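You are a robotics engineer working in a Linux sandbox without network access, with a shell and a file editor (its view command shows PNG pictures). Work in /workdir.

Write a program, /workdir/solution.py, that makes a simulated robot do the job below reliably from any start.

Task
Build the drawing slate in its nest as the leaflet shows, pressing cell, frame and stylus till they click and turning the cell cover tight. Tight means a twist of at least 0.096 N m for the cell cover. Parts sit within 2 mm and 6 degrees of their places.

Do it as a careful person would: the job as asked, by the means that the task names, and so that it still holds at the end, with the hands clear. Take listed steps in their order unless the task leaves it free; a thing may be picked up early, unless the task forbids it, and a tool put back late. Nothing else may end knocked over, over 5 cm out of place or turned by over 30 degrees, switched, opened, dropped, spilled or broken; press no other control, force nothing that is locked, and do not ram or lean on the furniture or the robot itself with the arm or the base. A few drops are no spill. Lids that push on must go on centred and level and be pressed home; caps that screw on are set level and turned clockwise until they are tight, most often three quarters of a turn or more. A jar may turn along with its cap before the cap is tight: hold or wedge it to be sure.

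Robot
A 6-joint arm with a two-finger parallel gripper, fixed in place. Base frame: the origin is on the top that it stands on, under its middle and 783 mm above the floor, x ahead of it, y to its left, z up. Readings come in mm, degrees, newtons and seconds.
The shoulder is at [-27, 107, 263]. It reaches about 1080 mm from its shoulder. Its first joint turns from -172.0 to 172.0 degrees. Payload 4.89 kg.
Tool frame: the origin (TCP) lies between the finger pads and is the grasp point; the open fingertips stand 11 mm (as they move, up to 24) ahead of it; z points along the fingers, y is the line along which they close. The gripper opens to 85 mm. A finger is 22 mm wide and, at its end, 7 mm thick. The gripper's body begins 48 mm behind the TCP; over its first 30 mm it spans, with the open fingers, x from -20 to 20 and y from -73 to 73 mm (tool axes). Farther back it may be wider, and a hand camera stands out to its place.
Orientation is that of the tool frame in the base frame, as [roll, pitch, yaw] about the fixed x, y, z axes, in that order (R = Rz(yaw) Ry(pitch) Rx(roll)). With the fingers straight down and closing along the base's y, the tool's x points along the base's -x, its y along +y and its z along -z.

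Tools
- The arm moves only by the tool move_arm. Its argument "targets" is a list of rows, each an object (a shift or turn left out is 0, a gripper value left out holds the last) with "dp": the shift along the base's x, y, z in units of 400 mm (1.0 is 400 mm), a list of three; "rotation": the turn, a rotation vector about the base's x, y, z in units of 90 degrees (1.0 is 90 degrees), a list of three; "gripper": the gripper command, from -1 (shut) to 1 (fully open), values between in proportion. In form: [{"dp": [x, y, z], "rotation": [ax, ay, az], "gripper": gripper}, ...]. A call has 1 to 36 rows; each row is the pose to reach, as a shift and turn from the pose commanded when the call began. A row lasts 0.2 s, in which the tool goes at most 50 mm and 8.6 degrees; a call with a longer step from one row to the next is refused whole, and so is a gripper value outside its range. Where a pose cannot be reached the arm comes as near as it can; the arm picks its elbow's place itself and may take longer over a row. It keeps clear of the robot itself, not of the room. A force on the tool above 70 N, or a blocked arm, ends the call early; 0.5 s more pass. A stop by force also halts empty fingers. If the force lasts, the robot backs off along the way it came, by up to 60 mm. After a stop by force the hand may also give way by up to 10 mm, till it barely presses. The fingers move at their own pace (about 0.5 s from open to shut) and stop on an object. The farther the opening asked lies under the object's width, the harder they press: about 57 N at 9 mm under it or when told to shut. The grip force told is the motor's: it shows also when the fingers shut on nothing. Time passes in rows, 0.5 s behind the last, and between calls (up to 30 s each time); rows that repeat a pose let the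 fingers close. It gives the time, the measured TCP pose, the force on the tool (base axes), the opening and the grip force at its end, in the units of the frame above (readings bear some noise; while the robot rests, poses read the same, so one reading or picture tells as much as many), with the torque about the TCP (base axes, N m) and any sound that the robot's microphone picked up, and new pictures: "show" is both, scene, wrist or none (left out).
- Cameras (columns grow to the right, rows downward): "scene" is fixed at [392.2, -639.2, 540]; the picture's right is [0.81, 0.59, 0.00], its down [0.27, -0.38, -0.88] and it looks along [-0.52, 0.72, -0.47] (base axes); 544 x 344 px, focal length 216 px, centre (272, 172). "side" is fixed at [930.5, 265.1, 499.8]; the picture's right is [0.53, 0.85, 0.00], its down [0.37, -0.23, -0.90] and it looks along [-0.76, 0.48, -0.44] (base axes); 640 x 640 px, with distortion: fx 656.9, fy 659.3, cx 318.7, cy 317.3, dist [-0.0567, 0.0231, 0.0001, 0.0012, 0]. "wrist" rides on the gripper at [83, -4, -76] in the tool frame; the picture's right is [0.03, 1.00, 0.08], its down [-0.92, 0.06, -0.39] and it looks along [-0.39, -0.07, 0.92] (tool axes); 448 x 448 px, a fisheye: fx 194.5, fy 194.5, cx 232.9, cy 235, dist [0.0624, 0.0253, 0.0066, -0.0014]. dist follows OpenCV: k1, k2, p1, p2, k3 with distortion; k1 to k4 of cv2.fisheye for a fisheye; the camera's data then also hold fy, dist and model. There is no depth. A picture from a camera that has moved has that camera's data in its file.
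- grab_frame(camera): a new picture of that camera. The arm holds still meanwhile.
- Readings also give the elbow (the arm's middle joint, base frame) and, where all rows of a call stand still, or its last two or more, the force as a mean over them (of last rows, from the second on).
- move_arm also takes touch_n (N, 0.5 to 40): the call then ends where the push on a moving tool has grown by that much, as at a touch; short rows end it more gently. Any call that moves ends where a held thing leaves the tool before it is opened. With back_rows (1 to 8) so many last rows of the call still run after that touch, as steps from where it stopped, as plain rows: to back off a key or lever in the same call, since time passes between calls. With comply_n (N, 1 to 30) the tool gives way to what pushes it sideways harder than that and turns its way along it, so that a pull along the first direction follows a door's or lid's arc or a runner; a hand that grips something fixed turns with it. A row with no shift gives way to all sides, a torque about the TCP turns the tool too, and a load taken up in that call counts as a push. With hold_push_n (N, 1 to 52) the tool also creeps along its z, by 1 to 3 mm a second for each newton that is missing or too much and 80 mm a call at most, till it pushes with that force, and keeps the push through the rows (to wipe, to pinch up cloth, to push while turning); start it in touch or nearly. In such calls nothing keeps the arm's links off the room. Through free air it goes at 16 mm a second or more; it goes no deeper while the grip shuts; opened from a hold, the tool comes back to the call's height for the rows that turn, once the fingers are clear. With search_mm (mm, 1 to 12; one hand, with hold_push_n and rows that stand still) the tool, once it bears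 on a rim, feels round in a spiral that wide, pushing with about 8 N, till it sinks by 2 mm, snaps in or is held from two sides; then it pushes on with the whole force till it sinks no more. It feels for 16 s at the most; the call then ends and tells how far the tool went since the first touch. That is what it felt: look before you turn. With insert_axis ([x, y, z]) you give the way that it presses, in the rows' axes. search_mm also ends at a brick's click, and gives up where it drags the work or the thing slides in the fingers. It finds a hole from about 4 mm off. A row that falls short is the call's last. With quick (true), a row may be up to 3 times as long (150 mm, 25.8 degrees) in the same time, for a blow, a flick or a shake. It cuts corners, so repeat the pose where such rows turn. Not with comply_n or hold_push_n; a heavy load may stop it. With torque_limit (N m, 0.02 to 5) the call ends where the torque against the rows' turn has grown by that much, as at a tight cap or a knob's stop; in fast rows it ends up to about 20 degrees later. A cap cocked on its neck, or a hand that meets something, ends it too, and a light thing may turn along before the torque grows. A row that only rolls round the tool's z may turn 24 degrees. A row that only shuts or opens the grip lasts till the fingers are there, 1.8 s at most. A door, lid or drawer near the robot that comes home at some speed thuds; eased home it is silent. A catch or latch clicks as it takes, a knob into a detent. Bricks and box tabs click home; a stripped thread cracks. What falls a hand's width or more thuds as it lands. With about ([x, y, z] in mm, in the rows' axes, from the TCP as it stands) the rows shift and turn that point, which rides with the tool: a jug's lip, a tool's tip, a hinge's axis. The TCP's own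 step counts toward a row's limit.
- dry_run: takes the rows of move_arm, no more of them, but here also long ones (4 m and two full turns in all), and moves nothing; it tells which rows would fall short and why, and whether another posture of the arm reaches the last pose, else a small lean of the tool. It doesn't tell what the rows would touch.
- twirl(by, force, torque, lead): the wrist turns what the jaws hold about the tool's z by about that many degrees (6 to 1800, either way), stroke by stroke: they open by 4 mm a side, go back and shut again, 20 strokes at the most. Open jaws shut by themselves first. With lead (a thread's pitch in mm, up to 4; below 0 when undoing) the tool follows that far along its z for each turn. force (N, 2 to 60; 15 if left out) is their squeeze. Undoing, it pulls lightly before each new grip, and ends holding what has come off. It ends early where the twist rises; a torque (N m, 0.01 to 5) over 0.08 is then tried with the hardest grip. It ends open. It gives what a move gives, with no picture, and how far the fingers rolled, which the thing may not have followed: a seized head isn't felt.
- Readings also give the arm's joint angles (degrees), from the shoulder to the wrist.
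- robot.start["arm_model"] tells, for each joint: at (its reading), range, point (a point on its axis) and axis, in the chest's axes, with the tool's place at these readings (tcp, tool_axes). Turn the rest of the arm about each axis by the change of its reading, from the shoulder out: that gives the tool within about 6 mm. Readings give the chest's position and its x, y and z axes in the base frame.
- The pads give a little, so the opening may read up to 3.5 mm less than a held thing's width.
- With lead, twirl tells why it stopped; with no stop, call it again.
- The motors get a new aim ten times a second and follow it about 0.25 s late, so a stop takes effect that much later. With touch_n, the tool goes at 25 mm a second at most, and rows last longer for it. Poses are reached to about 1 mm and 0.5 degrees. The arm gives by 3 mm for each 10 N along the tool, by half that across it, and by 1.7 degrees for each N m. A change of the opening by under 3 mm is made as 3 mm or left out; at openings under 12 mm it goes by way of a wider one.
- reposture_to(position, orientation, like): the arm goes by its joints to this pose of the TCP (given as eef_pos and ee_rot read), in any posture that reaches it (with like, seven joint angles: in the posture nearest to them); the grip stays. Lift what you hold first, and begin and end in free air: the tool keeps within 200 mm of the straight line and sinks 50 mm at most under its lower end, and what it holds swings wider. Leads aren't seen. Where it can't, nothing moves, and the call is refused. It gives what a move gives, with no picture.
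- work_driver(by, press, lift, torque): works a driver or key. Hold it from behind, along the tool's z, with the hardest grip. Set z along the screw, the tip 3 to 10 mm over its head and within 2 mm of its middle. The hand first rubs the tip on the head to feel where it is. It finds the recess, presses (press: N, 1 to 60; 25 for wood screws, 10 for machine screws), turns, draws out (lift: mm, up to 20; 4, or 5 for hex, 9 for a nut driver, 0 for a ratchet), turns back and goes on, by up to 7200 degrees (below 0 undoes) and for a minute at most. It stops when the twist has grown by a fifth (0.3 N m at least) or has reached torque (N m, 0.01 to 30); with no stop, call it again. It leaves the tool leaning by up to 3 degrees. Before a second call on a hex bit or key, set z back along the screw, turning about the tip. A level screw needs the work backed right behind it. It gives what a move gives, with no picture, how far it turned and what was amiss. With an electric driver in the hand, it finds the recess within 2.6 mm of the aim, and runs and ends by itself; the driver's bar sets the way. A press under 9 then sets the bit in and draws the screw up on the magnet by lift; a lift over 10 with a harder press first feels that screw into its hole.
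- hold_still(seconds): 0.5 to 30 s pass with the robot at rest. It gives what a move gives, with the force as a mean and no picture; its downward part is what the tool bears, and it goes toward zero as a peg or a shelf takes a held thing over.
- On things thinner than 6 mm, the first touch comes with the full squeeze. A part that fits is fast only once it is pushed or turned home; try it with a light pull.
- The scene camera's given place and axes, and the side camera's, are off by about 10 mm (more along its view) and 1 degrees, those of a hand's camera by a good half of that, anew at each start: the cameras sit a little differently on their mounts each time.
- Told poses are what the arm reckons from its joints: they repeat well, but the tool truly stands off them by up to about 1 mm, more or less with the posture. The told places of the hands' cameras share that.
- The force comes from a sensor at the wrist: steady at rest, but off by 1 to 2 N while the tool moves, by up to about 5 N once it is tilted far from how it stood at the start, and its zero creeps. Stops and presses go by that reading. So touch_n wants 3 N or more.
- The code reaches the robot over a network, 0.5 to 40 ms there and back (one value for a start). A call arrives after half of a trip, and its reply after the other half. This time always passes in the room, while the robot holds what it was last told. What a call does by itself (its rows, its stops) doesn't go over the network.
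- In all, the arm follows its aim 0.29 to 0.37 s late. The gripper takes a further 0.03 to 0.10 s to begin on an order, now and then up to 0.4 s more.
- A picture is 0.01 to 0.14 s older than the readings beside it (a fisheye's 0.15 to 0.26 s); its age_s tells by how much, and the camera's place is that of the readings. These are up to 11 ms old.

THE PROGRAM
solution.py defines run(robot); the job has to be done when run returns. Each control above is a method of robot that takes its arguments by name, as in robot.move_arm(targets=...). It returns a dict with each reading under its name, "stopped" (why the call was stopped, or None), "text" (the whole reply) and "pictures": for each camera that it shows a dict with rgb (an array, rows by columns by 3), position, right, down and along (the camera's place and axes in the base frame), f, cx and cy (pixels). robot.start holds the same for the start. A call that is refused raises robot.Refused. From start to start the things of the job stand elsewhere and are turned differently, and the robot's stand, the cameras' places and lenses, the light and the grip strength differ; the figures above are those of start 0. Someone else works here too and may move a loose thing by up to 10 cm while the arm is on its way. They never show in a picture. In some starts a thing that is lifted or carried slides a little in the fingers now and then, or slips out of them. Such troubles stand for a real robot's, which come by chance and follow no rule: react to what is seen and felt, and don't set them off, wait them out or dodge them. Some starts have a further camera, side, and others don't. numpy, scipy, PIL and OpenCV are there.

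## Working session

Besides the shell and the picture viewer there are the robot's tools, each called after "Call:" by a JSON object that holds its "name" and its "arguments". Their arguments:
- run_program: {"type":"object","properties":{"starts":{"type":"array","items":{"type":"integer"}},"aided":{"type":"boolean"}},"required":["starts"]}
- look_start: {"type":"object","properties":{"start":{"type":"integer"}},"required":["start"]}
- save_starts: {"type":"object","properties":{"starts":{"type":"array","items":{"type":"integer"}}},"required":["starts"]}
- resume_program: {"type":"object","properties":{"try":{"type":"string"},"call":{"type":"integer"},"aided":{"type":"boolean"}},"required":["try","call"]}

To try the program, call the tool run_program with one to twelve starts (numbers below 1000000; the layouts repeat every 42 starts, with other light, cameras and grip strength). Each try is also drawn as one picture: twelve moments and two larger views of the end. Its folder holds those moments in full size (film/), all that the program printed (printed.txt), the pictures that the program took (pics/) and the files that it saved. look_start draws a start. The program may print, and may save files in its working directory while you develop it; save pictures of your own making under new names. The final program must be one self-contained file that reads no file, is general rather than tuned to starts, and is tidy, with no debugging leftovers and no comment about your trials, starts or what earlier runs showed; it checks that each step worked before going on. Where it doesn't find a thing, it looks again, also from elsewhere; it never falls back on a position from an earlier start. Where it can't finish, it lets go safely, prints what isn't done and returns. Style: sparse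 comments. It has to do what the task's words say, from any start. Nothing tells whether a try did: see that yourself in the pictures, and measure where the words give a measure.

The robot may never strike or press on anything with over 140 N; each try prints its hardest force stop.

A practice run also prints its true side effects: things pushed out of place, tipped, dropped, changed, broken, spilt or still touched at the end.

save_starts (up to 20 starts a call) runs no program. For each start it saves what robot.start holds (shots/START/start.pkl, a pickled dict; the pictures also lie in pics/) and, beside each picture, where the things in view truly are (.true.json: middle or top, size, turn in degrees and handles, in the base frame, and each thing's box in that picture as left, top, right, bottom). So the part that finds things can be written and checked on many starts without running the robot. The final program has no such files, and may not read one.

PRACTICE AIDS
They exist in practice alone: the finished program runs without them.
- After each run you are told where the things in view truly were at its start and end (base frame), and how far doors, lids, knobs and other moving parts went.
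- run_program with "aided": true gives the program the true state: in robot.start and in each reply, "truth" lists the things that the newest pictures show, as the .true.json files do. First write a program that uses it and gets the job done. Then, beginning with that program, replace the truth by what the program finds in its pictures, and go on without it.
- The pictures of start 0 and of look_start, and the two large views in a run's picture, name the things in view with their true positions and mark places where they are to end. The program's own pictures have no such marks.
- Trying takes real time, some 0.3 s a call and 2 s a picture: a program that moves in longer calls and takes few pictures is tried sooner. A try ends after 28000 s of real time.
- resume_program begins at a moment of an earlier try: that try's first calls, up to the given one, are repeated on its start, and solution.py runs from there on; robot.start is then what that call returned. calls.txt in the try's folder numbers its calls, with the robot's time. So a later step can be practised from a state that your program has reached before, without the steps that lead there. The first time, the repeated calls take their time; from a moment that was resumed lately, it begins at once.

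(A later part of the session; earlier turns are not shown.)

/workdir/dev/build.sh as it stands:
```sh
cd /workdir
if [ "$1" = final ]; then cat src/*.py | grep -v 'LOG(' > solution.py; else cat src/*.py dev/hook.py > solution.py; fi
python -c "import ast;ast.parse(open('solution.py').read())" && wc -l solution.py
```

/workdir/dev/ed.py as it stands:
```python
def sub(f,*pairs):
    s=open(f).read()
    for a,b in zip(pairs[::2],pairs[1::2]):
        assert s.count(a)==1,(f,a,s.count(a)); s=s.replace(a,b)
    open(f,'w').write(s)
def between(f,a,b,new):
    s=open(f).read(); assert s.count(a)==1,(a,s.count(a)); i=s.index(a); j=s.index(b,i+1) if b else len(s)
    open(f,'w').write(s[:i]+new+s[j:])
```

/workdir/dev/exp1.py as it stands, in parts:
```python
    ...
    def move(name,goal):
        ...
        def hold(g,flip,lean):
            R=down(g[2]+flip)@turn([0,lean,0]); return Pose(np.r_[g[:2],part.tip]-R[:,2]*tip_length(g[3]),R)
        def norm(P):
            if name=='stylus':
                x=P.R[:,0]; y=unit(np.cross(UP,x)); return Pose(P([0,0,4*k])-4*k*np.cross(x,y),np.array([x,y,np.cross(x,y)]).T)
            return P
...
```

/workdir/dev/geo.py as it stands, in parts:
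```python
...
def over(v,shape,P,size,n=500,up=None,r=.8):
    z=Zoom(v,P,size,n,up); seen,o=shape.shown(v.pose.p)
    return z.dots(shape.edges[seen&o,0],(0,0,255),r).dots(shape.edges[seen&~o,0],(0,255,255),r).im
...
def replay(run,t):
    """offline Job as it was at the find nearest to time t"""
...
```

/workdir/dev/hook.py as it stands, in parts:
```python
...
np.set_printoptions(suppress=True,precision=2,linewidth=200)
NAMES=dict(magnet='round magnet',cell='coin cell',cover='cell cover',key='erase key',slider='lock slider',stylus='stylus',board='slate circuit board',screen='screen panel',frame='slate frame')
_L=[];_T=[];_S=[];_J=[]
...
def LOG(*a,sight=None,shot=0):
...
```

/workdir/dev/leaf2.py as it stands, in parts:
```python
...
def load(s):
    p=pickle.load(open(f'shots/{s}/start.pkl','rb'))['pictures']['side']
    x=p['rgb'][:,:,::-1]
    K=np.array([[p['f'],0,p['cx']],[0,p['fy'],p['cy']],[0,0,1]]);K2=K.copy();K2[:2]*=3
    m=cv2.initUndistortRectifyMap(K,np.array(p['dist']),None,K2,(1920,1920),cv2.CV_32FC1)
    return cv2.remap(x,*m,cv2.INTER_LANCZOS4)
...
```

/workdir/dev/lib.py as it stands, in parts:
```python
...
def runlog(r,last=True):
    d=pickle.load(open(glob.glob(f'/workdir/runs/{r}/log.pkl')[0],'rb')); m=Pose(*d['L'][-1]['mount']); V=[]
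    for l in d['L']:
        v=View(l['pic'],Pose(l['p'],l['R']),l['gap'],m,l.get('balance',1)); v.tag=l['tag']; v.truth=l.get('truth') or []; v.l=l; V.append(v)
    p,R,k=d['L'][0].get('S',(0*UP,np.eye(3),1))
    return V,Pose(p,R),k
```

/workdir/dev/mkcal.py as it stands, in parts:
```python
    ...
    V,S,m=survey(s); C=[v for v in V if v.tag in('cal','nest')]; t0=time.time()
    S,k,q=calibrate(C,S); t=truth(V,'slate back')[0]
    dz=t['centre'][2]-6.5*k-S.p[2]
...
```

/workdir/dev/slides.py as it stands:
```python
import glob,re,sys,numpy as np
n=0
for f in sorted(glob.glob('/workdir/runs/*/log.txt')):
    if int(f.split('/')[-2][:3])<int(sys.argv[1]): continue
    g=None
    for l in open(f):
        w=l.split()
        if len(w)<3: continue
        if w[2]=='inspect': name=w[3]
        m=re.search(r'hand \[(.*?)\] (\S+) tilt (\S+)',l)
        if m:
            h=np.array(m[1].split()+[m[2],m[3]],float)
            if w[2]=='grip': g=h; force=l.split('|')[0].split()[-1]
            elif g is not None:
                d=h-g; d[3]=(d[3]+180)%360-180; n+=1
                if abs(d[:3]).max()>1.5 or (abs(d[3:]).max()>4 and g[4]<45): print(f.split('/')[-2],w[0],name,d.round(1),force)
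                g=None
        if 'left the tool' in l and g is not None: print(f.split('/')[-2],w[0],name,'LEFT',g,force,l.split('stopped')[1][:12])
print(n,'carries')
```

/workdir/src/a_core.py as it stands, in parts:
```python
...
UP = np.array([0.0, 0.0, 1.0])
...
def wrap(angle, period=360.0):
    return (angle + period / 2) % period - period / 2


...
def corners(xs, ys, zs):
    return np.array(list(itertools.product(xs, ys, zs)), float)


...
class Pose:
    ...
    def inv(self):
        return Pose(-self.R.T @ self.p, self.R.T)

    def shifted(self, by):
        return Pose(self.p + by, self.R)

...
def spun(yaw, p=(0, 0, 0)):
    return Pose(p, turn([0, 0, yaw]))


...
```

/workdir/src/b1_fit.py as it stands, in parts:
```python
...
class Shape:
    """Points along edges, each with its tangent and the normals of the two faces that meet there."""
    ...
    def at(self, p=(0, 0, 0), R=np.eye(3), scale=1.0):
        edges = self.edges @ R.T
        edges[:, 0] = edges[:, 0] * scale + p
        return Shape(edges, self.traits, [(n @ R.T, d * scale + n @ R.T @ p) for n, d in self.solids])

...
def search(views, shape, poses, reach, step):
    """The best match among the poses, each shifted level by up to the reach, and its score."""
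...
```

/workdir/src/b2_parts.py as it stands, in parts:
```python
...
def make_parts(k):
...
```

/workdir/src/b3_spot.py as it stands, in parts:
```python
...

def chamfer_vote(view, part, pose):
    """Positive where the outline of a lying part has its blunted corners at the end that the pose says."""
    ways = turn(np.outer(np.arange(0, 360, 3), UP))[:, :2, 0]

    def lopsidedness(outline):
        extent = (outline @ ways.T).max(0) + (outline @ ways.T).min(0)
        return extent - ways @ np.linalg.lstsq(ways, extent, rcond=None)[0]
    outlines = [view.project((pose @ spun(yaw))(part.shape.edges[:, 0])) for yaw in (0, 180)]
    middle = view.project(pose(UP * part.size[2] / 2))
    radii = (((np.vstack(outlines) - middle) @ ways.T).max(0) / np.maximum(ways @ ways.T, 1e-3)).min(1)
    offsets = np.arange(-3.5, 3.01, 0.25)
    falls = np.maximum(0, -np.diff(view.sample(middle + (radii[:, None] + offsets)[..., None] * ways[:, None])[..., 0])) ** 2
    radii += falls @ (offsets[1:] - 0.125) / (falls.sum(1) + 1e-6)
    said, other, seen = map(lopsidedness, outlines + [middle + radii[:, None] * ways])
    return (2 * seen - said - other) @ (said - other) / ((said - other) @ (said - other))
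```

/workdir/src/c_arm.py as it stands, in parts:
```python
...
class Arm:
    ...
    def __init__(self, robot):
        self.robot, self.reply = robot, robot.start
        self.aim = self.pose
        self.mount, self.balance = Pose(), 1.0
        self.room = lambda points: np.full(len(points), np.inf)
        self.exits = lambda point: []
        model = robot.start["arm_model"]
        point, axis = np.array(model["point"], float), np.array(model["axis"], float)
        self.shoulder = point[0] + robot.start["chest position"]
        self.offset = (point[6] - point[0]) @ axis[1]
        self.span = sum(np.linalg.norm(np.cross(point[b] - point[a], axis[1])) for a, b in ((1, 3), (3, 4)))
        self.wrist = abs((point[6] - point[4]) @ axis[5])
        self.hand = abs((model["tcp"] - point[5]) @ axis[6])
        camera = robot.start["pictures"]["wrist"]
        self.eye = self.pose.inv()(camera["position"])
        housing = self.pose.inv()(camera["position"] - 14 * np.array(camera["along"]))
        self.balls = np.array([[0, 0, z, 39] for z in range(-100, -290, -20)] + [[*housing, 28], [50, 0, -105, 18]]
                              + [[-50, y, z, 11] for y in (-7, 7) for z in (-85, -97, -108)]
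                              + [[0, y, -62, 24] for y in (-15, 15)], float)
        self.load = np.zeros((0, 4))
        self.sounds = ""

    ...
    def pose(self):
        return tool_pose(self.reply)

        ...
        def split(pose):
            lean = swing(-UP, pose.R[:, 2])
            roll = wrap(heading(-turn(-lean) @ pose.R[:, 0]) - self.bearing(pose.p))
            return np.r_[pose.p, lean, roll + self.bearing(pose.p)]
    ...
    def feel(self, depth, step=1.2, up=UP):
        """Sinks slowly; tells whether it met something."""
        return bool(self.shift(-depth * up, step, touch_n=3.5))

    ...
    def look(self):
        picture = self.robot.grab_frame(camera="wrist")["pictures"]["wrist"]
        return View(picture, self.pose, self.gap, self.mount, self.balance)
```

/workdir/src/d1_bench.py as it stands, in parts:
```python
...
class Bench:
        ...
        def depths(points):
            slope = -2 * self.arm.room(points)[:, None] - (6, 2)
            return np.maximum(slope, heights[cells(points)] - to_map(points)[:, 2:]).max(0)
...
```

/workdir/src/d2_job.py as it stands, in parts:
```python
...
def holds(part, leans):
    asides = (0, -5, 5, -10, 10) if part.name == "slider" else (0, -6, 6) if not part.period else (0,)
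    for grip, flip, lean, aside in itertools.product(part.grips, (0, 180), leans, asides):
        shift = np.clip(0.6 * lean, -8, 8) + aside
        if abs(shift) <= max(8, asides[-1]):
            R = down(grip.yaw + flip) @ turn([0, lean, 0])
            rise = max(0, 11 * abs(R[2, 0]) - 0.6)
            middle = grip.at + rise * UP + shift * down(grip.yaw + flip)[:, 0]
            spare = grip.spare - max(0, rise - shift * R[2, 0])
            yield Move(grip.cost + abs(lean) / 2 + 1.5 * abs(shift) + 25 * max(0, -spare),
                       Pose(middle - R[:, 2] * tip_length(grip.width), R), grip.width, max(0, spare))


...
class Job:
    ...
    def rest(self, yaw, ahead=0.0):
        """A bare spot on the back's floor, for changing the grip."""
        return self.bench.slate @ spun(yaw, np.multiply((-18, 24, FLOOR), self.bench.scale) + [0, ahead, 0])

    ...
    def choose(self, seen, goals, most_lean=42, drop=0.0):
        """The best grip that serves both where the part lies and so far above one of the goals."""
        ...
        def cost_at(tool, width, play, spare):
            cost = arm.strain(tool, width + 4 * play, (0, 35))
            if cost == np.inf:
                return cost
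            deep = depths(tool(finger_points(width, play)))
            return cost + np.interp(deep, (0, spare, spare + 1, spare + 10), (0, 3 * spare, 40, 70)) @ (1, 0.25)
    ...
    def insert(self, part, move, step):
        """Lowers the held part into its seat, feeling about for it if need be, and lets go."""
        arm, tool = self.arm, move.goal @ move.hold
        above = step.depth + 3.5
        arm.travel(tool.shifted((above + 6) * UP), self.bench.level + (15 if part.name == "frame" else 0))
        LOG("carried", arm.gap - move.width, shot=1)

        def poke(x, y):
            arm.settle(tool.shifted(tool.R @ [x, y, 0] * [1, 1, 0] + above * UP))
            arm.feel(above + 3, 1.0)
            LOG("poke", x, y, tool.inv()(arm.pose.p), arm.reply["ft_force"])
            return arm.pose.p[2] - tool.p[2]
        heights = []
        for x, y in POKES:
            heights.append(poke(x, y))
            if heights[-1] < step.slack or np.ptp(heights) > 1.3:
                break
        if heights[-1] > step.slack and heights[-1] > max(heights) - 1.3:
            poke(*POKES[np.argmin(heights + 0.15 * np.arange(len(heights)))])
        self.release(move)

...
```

```bash
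cd /workdir
cat > dev/t.py <<'EOF'
from geo import *
import collections
res=collections.defaultdict(list)
for f in sorted(glob.glob('runs/02[89]*/log.pkl')+glob.glob('runs/03[12]*/log.pkl')):
    r=f.split('/')[1]; V,S,k=runlog(r); d=pickle.load(open(f,'rb')); parts=make_parts(k)
    for s in d['S']:
        i=s['views'][-1]
        if s['tag']!='pre' or i+2>=len(V) or not V[i+2].tag.endswith('carried'): continue
        part=parts[s['name']]; inhand=V[i+1].tool.inv()@Pose(s['p'],s['R']); v=V[i+2]; pose=v.tool@inhand
        dz=np.arange(-1,8.1,.5)
        sc=np.array([search([v],part.shape,[pose.shifted(-z*UP)],0,1)[1] for z in dz])
        z=dz[(sc-0.004*dz).argmax()]
        res[s['name']].append(f"{z:.1f}/{sc.max():.2f}"+(f"({r},{sc[:5].max():.2f})" if z>1.2 else ''))
for n in res: print(n,*res[n])
EOF
python dev/t.py
```

```text
magnet 0.5/0.43 0.5/0.37 -0.5/0.46 -1.0/0.45 -0.5/0.44 0.0/0.40 -0.5/0.48 -1.0/0.46 -0.5/0.45 -0.5/0.49 -0.5/0.55 0.0/0.49 0.0/0.52 3.0/0.46(029_start2,0.32) 1.0/0.44 1.0/0.38 -0.5/0.53 2.0/0.46(031_start2,0.43) 0.5/0.50 0.5/0.49 0.0/0.45 -0.5/0.50 0.0/0.53 0.0/0.51 -1.0/0.31 0.0/0.32 0.0/0.49 -1.0/0.45
board 1.0/0.56 -0.5/0.60 1.0/0.59 -0.5/0.61 0.0/0.49 -0.5/0.61 0.0/0.64 -1.0/0.35 -0.5/0.63 0.0/0.56 -0.5/0.63 0.0/0.59 0.0/0.55 -0.5/0.55
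cell 0.0/0.60 0.5/0.72 0.0/0.71 -0.5/0.66 0.0/0.77 -0.5/0.74 0.0/0.78 1.0/0.72 0.0/0.76 0.0/0.74 0.0/0.77 -0.5/0.74 -0.5/0.75
slider 0.5/0.24 0.5/0.30 0.0/0.30 0.5/0.29 2.0/0.30(029_start16,0.27) 2.0/0.32(029_start17,0.28) 2.5/0.22(029_start20,0.18) 2.0/0.37(031_start2,0.33) 1.0/0.22 0.0/0.31 -0.5/0.24 -0.5/0.18
key -1.0/0.20 -1.0/0.32 -1.0/0.20 8.0/0.16(028_start6,0.11) 2.5/0.17(029_start16,0.13) -0.5/0.34 -1.0/0.21 0.0/0.27 -0.5/0.27 0.0/0.18 -0.5/0.16
screen 0.5/0.77 0.0/0.78 1.0/0.75 0.0/0.78 0.5/0.71 0.0/0.73 1.0/0.62 0.0/0.79 0.0/0.80 4.5/0.79(032_start26,0.30) -0.5/0.78
frame -0.5/0.70 -0.5/0.75 2.0/0.60(028_start5,0.58) -0.5/0.66 -1.0/0.73 2.5/0.67(029_start17,0.59) -1.0/0.65 -0.5/0.68 -1.0/0.53 -1.0/0.63 1.0/0.61
cover 1.0/0.53 -0.5/0.71 1.0/0.62 1.0/0.61 0.5/0.67 3.0/0.41(029_start17,0.26) 0.0/0.61 1.0/0.63 1.5/0.58(032_start24,0.56) 1.0/0.51 -0.5/0.48
stylus -1.0/0.72 -1.0/0.71 0.5/0.63 -1.0/0.69 2.0/0.70(029_start16,0.69) -0.5/0.73 0.0/0.69 1.0/0.72 -1.0/0.69 -1.0/0.71 -1.0/0.68
```

```bash
cd /workdir && cat > dev/t.py <<'EOF'
from geo import *
ims=[]
for r in ('028_start6','029_start16','029_start20','031_start2'):
    V,S,k=runlog(r); d=pickle.load(open(f'runs/{r}/log.pkl','rb')); parts=make_parts(k)
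    for s in d['S']:
        i=s['views'][-1]
        if s['tag']!='pre' or i+2>=len(V) or not V[i+2].tag.endswith('carried') or s['name'] not in('key','slider'): continue
        part=parts[s['name']]; inhand=V[i+1].tool.inv()@Pose(s['p'],s['R']); v=V[i+2]; pose=v.tool@inhand
        ims.append(over(v,part.shape.at(pose.p,pose.R),pose(UP*6),50,300))
cv2.imwrite('v/a.png',np.vstack([np.hstack(ims[::2]),np.hstack(ims[1::2])]))
EOF
python dev/t.py
```

```text
(no output)
```

View /workdir/v/a.png

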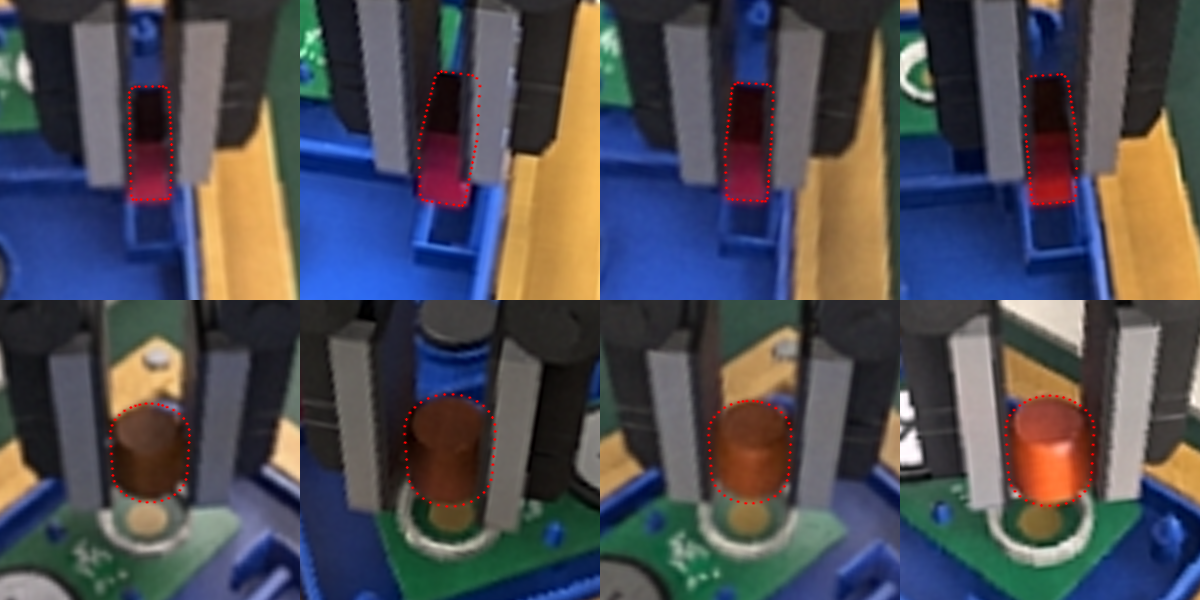

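```bash
cd /workdir && sed -i 's/search(\[v\],part.shape,/search([v],Shape(part.shape.edges,part.shape.traits*[1,0,0,0],part.shape.solids),/; s/0.004\*dz/0.012*abs(dz)/; s/res\[s\[.name.\]\].append(f"{z:.1f}\/{sc.max():.2f}"/res[s["name"]].append(f"{z:.1f}"/' dev/t.py && python dev/t.py
```

```text
(no output)
```

```bash
cd /workdir && cat > dev/t.py <<'EOF'
from geo import *
import collections
res=collections.defaultdict(list)
for f in sorted(glob.glob('runs/02[89]*/log.pkl')+glob.glob('runs/03[12]*/log.pkl')):
    r=f.split('/')[1]; V,S,k=runlog(r); d=pickle.load(open(f,'rb')); parts=make_parts(k)
    for s in d['S']:
        i=s['views'][-1]
        if s['tag']!='pre' or i+2>=len(V) or not V[i+2].tag.endswith('carried'): continue
        part=parts[s['name']]; inhand=V[i+1].tool.inv()@Pose(s['p'],s['R']); v=V[i+2]; pose=v.tool@inhand
        dz=np.arange(-1,8.1,.5); sh=Shape(part.shape.edges,part.shape.traits*[1,0,0,0],part.shape.solids)
        sc=np.array([search([v],sh,[pose.shifted(-z*UP)],0,1)[1] for z in dz])
        z=dz[(sc-0.012*abs(dz)).argmax()]
        res[s['name']].append(f"{z:.1f}"+(f"({r},{sc.max():.2f},{sc[:5].max():.2f})" if z>1.2 else ''))
for n in res: print(n,*res[n])
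EOF
python dev/t.py
```

```text
magnet 0.5 0.0 0.0 -1.0 0.0 0.0 -0.5 -0.5 0.0 -0.5 -0.5 0.0 0.0 3.0(029_start2,0.46,0.32) 1.0 1.0 -0.5 1.5(031_start2,0.46,0.43) 0.0 0.5 0.0 0.0 0.0 0.0 -0.5 0.0 0.0 -0.5
board 0.5 -0.5 0.5 -0.5 0.5 -0.5 0.0 -1.0 -0.5 0.0 -0.5 0.0 0.0 -0.5
cell 0.0 0.5 0.0 -0.5 0.0 0.0 0.0 1.0 0.0 0.0 0.0 0.0 -0.5
slider 0.0 0.5 0.0 0.0 2.0(029_start16,0.31,0.28) 2.0(029_start17,0.34,0.30) 1.5(029_start20,0.23,0.19) 1.5(031_start2,0.39,0.36) 0.5 0.0 2.5(032_start26,0.28,0.24) 0.0
key 0.0 0.5 1.0 1.0 -0.5 -1.0 -1.0 0.0 0.0 0.0 0.5
screen 0.0 0.0 1.0 0.0 -0.5 -1.0 -1.0 0.0 0.0 4.0(032_start26,0.79,0.70) -0.5
frame 0.0 0.0 1.5(028_start5,0.71,0.70) -0.5 0.0 2.5(029_start17,0.78,0.72) -0.5 0.0 -0.5 -0.5 0.5
cover 0.5 0.0 1.0 1.0 0.0 3.0(029_start17,0.55,0.36) 0.0 1.0 1.5(032_start24,0.63,0.60) 1.0 0.0
stylus 0.0 0.0 0.0 0.0 2.0(029_start16,0.70,0.69) 0.0 0.0 0.0 0.0 0.0 0.0
```

```bash
cd /workdir && cat > dev/e.py <<'EOF'
from ed import *
f='src/d2_job.py'
sub(f,"grip.cost + abs(lean) / 2 + 1.5 * abs(shift) + 25","grip.cost + abs(lean) / 2 + 1.5 * abs(shift) + 2 * abs(aside) + 25",
'''            if cost == np.inf:
                return cost
''','''            if cost == np.inf or depths(tool(arm.underside))[1] > -3:
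                return np.inf
''',
"        above = step.depth + 3.5\n","        above = step.depth + 6\n",
"tool.shifted((above + 6) * UP), self.bench.level + (15","tool.shifted((above + 5) * UP), self.bench.level + (15",
'''            arm.feel(above + 3, 1.0)
            LOG("poke", x, y, tool.inv()(arm.pose.p), arm.reply["ft_force"])
            return arm.pose.p[2] - tool.p[2]
''','''            slid = sag(arm.look(), part, arm.pose @ move.hold.inv())
            arm.feel(above + 3, 1.0)
            LOG("poke", x, y, tool.inv()(arm.pose.p), "slid", slid)
            return arm.pose.p[2] - tool.p[2] - slid
''')
sub('src/c_arm.py','''        self.load = np.zeros((0, 4))
''','''        lens = corners(range(-21, 22, 3), range(-21, 22, 3), [2]) @ [camera[axis] for axis in ("right", "down", "along")]
        self.underside = np.r_[self.pose.inv()(camera["position"] + lens), corners(range(-60, -35, 3), range(-15, 16, 3), [-74])]
        self.load = np.zeros((0, 4))
''')
sub('src/b3_spot.py','''def chamfer_vote(''','''def sag(view, part, pose):
    """How far a held part has slid down from a pose; the fingers' shadow may spoil its colours."""
    shape = part.shape + Shape(part.shape.edges, part.shape.traits * [1, 0, 0, 0])
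    return max(np.arange(0, 7, 0.5), key=lambda z: search([view], shape, [pose.shifted(-z * UP)], 0, 1)[1] - z / 80)


def chamfer_vote(''')
EOF
python dev/e.py; sh dev/build.sh; cat > dev/t.py <<'EOF'
from geo import *
import time
for r,t in (('031_start32',503),('031_start2',377)):
    job,seen,V=replay(r,t); t0=time.time()
    m=job.choose(seen,[(0,job.rest(y)) for y in (-90,90)]); print(m.cost,180-m.hold.tilt,m.hold.p,time.time()-t0)
EOF
python dev/t.py
cat > dev/sum.py <<'EOF'
# python dev/sum.py PREFIX : one-glance verdict of aided runs
from geo import *
SEAT={'slate circuit board':(53,0,9.4,360),'coin cell':(53,15.5,10.3,0),'lock slider':(16,-37.8,10.95,180),'erase key':(53,-18.2,15,0),'screen panel':(-18,0,10.9,180),'slate frame':(0,0,16,360),'cell cover':(53,15.5,20.9,0),'stylus':(-18,36,21.2,360)}
for f in sorted(glob.glob(f'runs/{sys.argv[1]}*/log.pkl')):
    r=f.split('/')[1]; V,S,k=runlog(r); L=open(f'runs/{r}/log.txt').read().splitlines(); T={}; first={}
    for v in V:
        for t in v.truth: T[t['name']]=t; first.setdefault(t['name'],t)
    bad=[]
    if 'slate back' in T:
        b=T['slate back']; B=spun(b['yaw'],b['centre'])@Pose([0,0,-6.5*k])
        for n,(x,y,z,per) in SEAT.items():
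            t=T[n]; d=B.inv()(t['centre'])-np.multiply((x,y,z),k)
            if np.linalg.norm(d)>2 or per and abs(wrap(t['yaw']-b['yaw'],per))>4 or t['tilt']>3 and n!='stylus': bad.append((n,d.round(1).tolist(),t['tilt']))
        for n in ('slate leaflet','slate back'):
            if n in T and np.linalg.norm(np.subtract(T[n]['centre'],first[n]['centre']))>1.8: bad.append((n,'moved',np.subtract(T[n]['centre'],first[n]['centre']).tolist()))
    W=[l.split() for l in L if len(l.split())>2]
    C=pickle.load(open(f,'rb'))['C']
    print(r,'snaps',sum(w[2]=='HEIGHT' and 'snap' in w[-1] for w in W),'twist',[w[3] for w in W if w[2]=='twist'][-1:],'repokes',sum(w[2]=='poke' and w[3:5]!=['0','0'] for w in W),'slid',[w[0]+':'+w[-1] for w in W if w[2]=='poke' and w[-2]=='slid' and float(w[-1])>1.9],
      'cost',[w[0]+':'+w[3][:-3] for w in W if w[2]=='choose' and float(w[3])>25],'Fmax',round(max(np.linalg.norm(c['ft_force']) for c in C)),bad or 'ok')
    for l in L:
        if 'TROUBLE' in l or 'Error' in l: print('   ',l[:100].replace('TROUBLE ',''))
EOF
python dev/sum.py 03[12]
```

```text
1519 solution.py
38.92545576186423 36.0 [-6.37  0.   28.53] 0.04095935821533203
74.89729441118793 12.000000000000028 [ 0.    7.88 27.15] 0.07193350791931152
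031_start2 snaps 3 twist ['2.10'] repokes 0 slid [] cost ['377:45'] Fmax 35 ok
031_start32 snaps 1 twist [] repokes 0 slid [] cost ['243:30'] Fmax 14 [('erase key', [53.8, 13.3, -16.0], 90), ('screen panel', [-290.6, -104.7, -3.1], 0), ('slate frame', [-293.9, 73.7, -9.9], 10), ('cell cover', [98.1, -207.7, -21.5], 0), ('stylus', [-105.9, -27.3, -23.8], 0)]
      169 #25 magnet the magnet is no longer there
032_start16 snaps 0 twist [] repokes 0 slid [] cost ['197:47', '233:26', '345:26'] Fmax 9 [('coin cell', [-84.6, -119.7, -18.0], 180), ('lock slider', [-132.7, -78.5, -11.7], 0), ('erase key', [-154.1, -60.7, -17.9], 90), ('screen panel', [-286.9, -75.3, -3.6], 0), ('slate frame', [-328.6, 90.3, -10.9], 9), ('cell cover', [-1.0, -214.3, -24.1], 0), ('stylus', [-129.1, -42.2, -20.4], 15)]
      334 #46 cell stopped in row 4: the held thing left the tool; the commanded pose is now the
      364 #51 cell stopped in row 21: the held thing left the tool; the commanded pose is now th
032_start24 snaps 3 twist ['6.70'] repokes 0 slid [] cost [] Fmax 27 ok
032_start26 snaps 3 twist ['9.80'] repokes 1 slid [] cost [] Fmax 22 ok
032_start32 snaps 3 twist ['4.40'] repokes 0 slid [] cost ['196:30', '433:38'] Fmax 41 ok
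```

```bash
cd /workdir && for f in runs/02[89]*/log.txt runs/03[12]*/log.txt; do echo -n "$f " | cut -c6-17 | tr '\n' ' '; awk '$3=="stroke"{z=$NF} $3=="twist"{printf "%s ",$4} $3=="turned"{t+=$4; printf "[%d:%.1f] ",t,$6-z}' $f; echo; done | sed 's/0 / /g'
```

```text
028_start3/l [96:0.2] [186:0.2] [276:0.0] [366:0.1] 1.4 1.2 1.6 1.7 1.7 4.6 [404:4.6] 
028_start4/l [113:0.6] [203:0.5] [293:0.4] [383:0.7] 1.2 1.5 1.8 1.9 [427:1.9] 
028_start5/l [131:0.3] [221:0.4] [311:0.2] 1.5 1.8 2.0 [356:2.0] 
028_start6/l [107:0.1] [200:0.2] [289:0.2] 1.3 1.6 1.7 2.0 [340:2.0] 
029_start16/ [110:0.3] [201:0.2] 0.2 0.1 0.2 0.1 0.0 0.4 0.2 0.2 0.1 0.1 0.4 0.3 0.3 0.4 0.2 0.4 0.3 -0.2 0.4 0.3 0.3 0.1 0.4 0.4 0.4 0.3 0.2 0.3 0.5 0.6 [291:0.6] 1.6 1.8 1.9 [338:1.9] 
029_start17/ [77:0.3] [167:0.1] [257:0.1] [347:0.4] 1.2 1.3 3.8 [376:3.8] 
029_start2/l 
029_start20/ [153:0.3] [-26:0.2] 1.2 1.5 1.7 1.5 1.7 8.0 [37:8.0] 
031_start2/l [149:0.0] [239:0.2] 1.3 1.5 1.4 1.4 2.1 [317:2.1] 
031_start32/ 
032_start16/ 
032_start24/ [128:0.1] [218:0.1] [308:0.2] 1.6 1.8 6.7 [340:6.7] 
032_start26/ [110:0.2] [289:0.4] 1.4 1.5 1.7 1.6 9.8 [363:9.8] 
032_start32/ [131:0.3] [221:0.1] 0.2 0.3 0.1 0.2 0.3 0.1 0.3 0.2 0.3 0.3 0.2 [311:0.2] 1.7 1.7 1.7 4.4 [382:4.4] 
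```

```bash
cd /workdir && ls && wc -l src/*.py && cat dev/build.sh && cat dev/hook.py
```

```text
dev
pics
runs
shots
solution.py
src
start0
v
  224 src/a_core.py
  151 src/b1_fit.py
  167 src/b2_parts.py
  127 src/b3_spot.py
  167 src/c_arm.py
  220 src/d1_bench.py
  406 src/d2_job.py
 1462 total
cd /workdir
if [ "$1" = final ]; then cat src/*.py | grep -v 'LOG(' > solution.py; else cat src/*.py dev/hook.py > solution.py; fi
python -c "import ast;ast.parse(open('solution.py').read())" && wc -l solution.py


# ---- dev hook
import pickle,traceback
np.set_printoptions(suppress=True,precision=2,linewidth=200)
NAMES=dict(magnet='round magnet',cell='coin cell',cover='cell cover',key='erase key',slider='lock slider',stylus='stylus',board='slate circuit board',screen='screen panel',frame='slate frame')
_L=[];_T=[];_S=[];_J=[]
def _look(self):
    r=self.robot.grab_frame(camera='wrist'); pic=r['pictures']['wrist']
    _L.append(dict(tag='',pic=pic,p=self.pose.p,R=self.pose.R,gap=self.gap,truth=r.get('truth'),mount=(self.mount.p.copy(),self.mount.R.copy()),balance=self.balance))
    v=View(pic,self.pose,self.gap,self.mount,self.balance); v.i=len(_L)-1
    return v
Arm.look=_look
def LOG(*a,sight=None,shot=0):
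    job=_J[0]; arm=job.arm; a=list(a)
    if shot and arm.robot.start.get('truth'): 
        arm.look(); n=job.holding; _L[-1]['tag']=n+':'+a[0]
        T=[t for t in _L[-1]['truth'] if t['name']==NAMES[n]]
        if T:
            t=min(T,key=lambda t:np.linalg.norm(t['centre']-arm.pose.p)); a+=['| hand',arm.pose.inv()(t['centre'])-[0,0,tip_length(arm.gap)],round(wrap(t['yaw']-arm.pose.yaw)),'tilt',t['tilt']]
    if sight:
        _S.append(dict(tag=a[0],name=sight.part.name,p=sight.pose.p,R=sight.pose.R,size=sight.part.size,views=[v.i for v in sight.views]))
        T=[t for t in _L[-1]['truth'] or [] if t['name']==NAMES[sight.part.name]]
        if T:
            c=sight.pose(UP*sight.part.size[2]*(1 if sight.part.name=='frame' else .5)); t=min(T,key=lambda t:np.linalg.norm(t['centre']-c))
            a+=['| err',c-t['centre'],wrap(sight.pose.yaw-t['yaw'],sight.part.period or 1e-3),'tilt',t['tilt']]
    _T.append(f"{arm.reply['time']:5.0f} #{len(_L)-1} "+' '.join(f'{x:.2f}' if isinstance(x,float) else ' '.join(str(x).split()) for x in a))
_B=[]
def _pk(s): return dict(name=s.part.name,body=None if not s.part.body else s.part.body.R,p=s.pose.p,R=s.pose.R,views=s.views and [v.i for v in s.views])
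_unc=Job.uncovered
def _u(self,name):
    seen=_unc(self,name); b=self.bench
    _B.append(dict(t=self.arm.reply['time'],seen=_pk(seen),leads={n:[_pk(s) for s in l] for n,l in b.leads.items()},seated=[_pk(s) for s in b.seated],posts=list(b.posts),leaf=(b.to_leaflet.p,b.to_leaflet.R)))
    return seen
Job.uncovered=_u
_pick=Job.pick
def _p(self,seen,*a): self.holding=seen.part.name; return _pick(self,seen,*a)
Job.pick=_p
_init=Job.__init__
def _i(self,robot): _init(self,robot); _J.append(self)
Job.__init__=_i
_C=[]
class _Spy:
    def __init__(s,r): s.r=r
    def __getattr__(s,n): return getattr(s.r,n)
    def move_arm(s,**k):
        r=s.r.move_arm(**k); T=k.pop('targets')
        _C.append(dict({n:r.get(n) for n in ('time','eef_pos','ee_rot','ft_force','moment','finger_gap','grasp_force','stopped','heard','text')},n=len(T),last=T[-1],opt=k))
        return r
_run=run
def run(robot):
    try: _run(_Spy(robot))
    except Exception: _T.append(traceback.format_exc()); print(traceback.format_exc()[-500:])
    b=_J[0].bench
    if b: _L[0]['S']=(b.slate.p,b.slate.R,b.scale)
    pickle.dump(dict(L=_L,S=_S,C=_C,B=_B),open('log.pkl','wb')); open('log.txt','w').write('\n'.join(_T)+'\n')
    print('troubles',sum('TROUBLE' in t for t in _T))
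```

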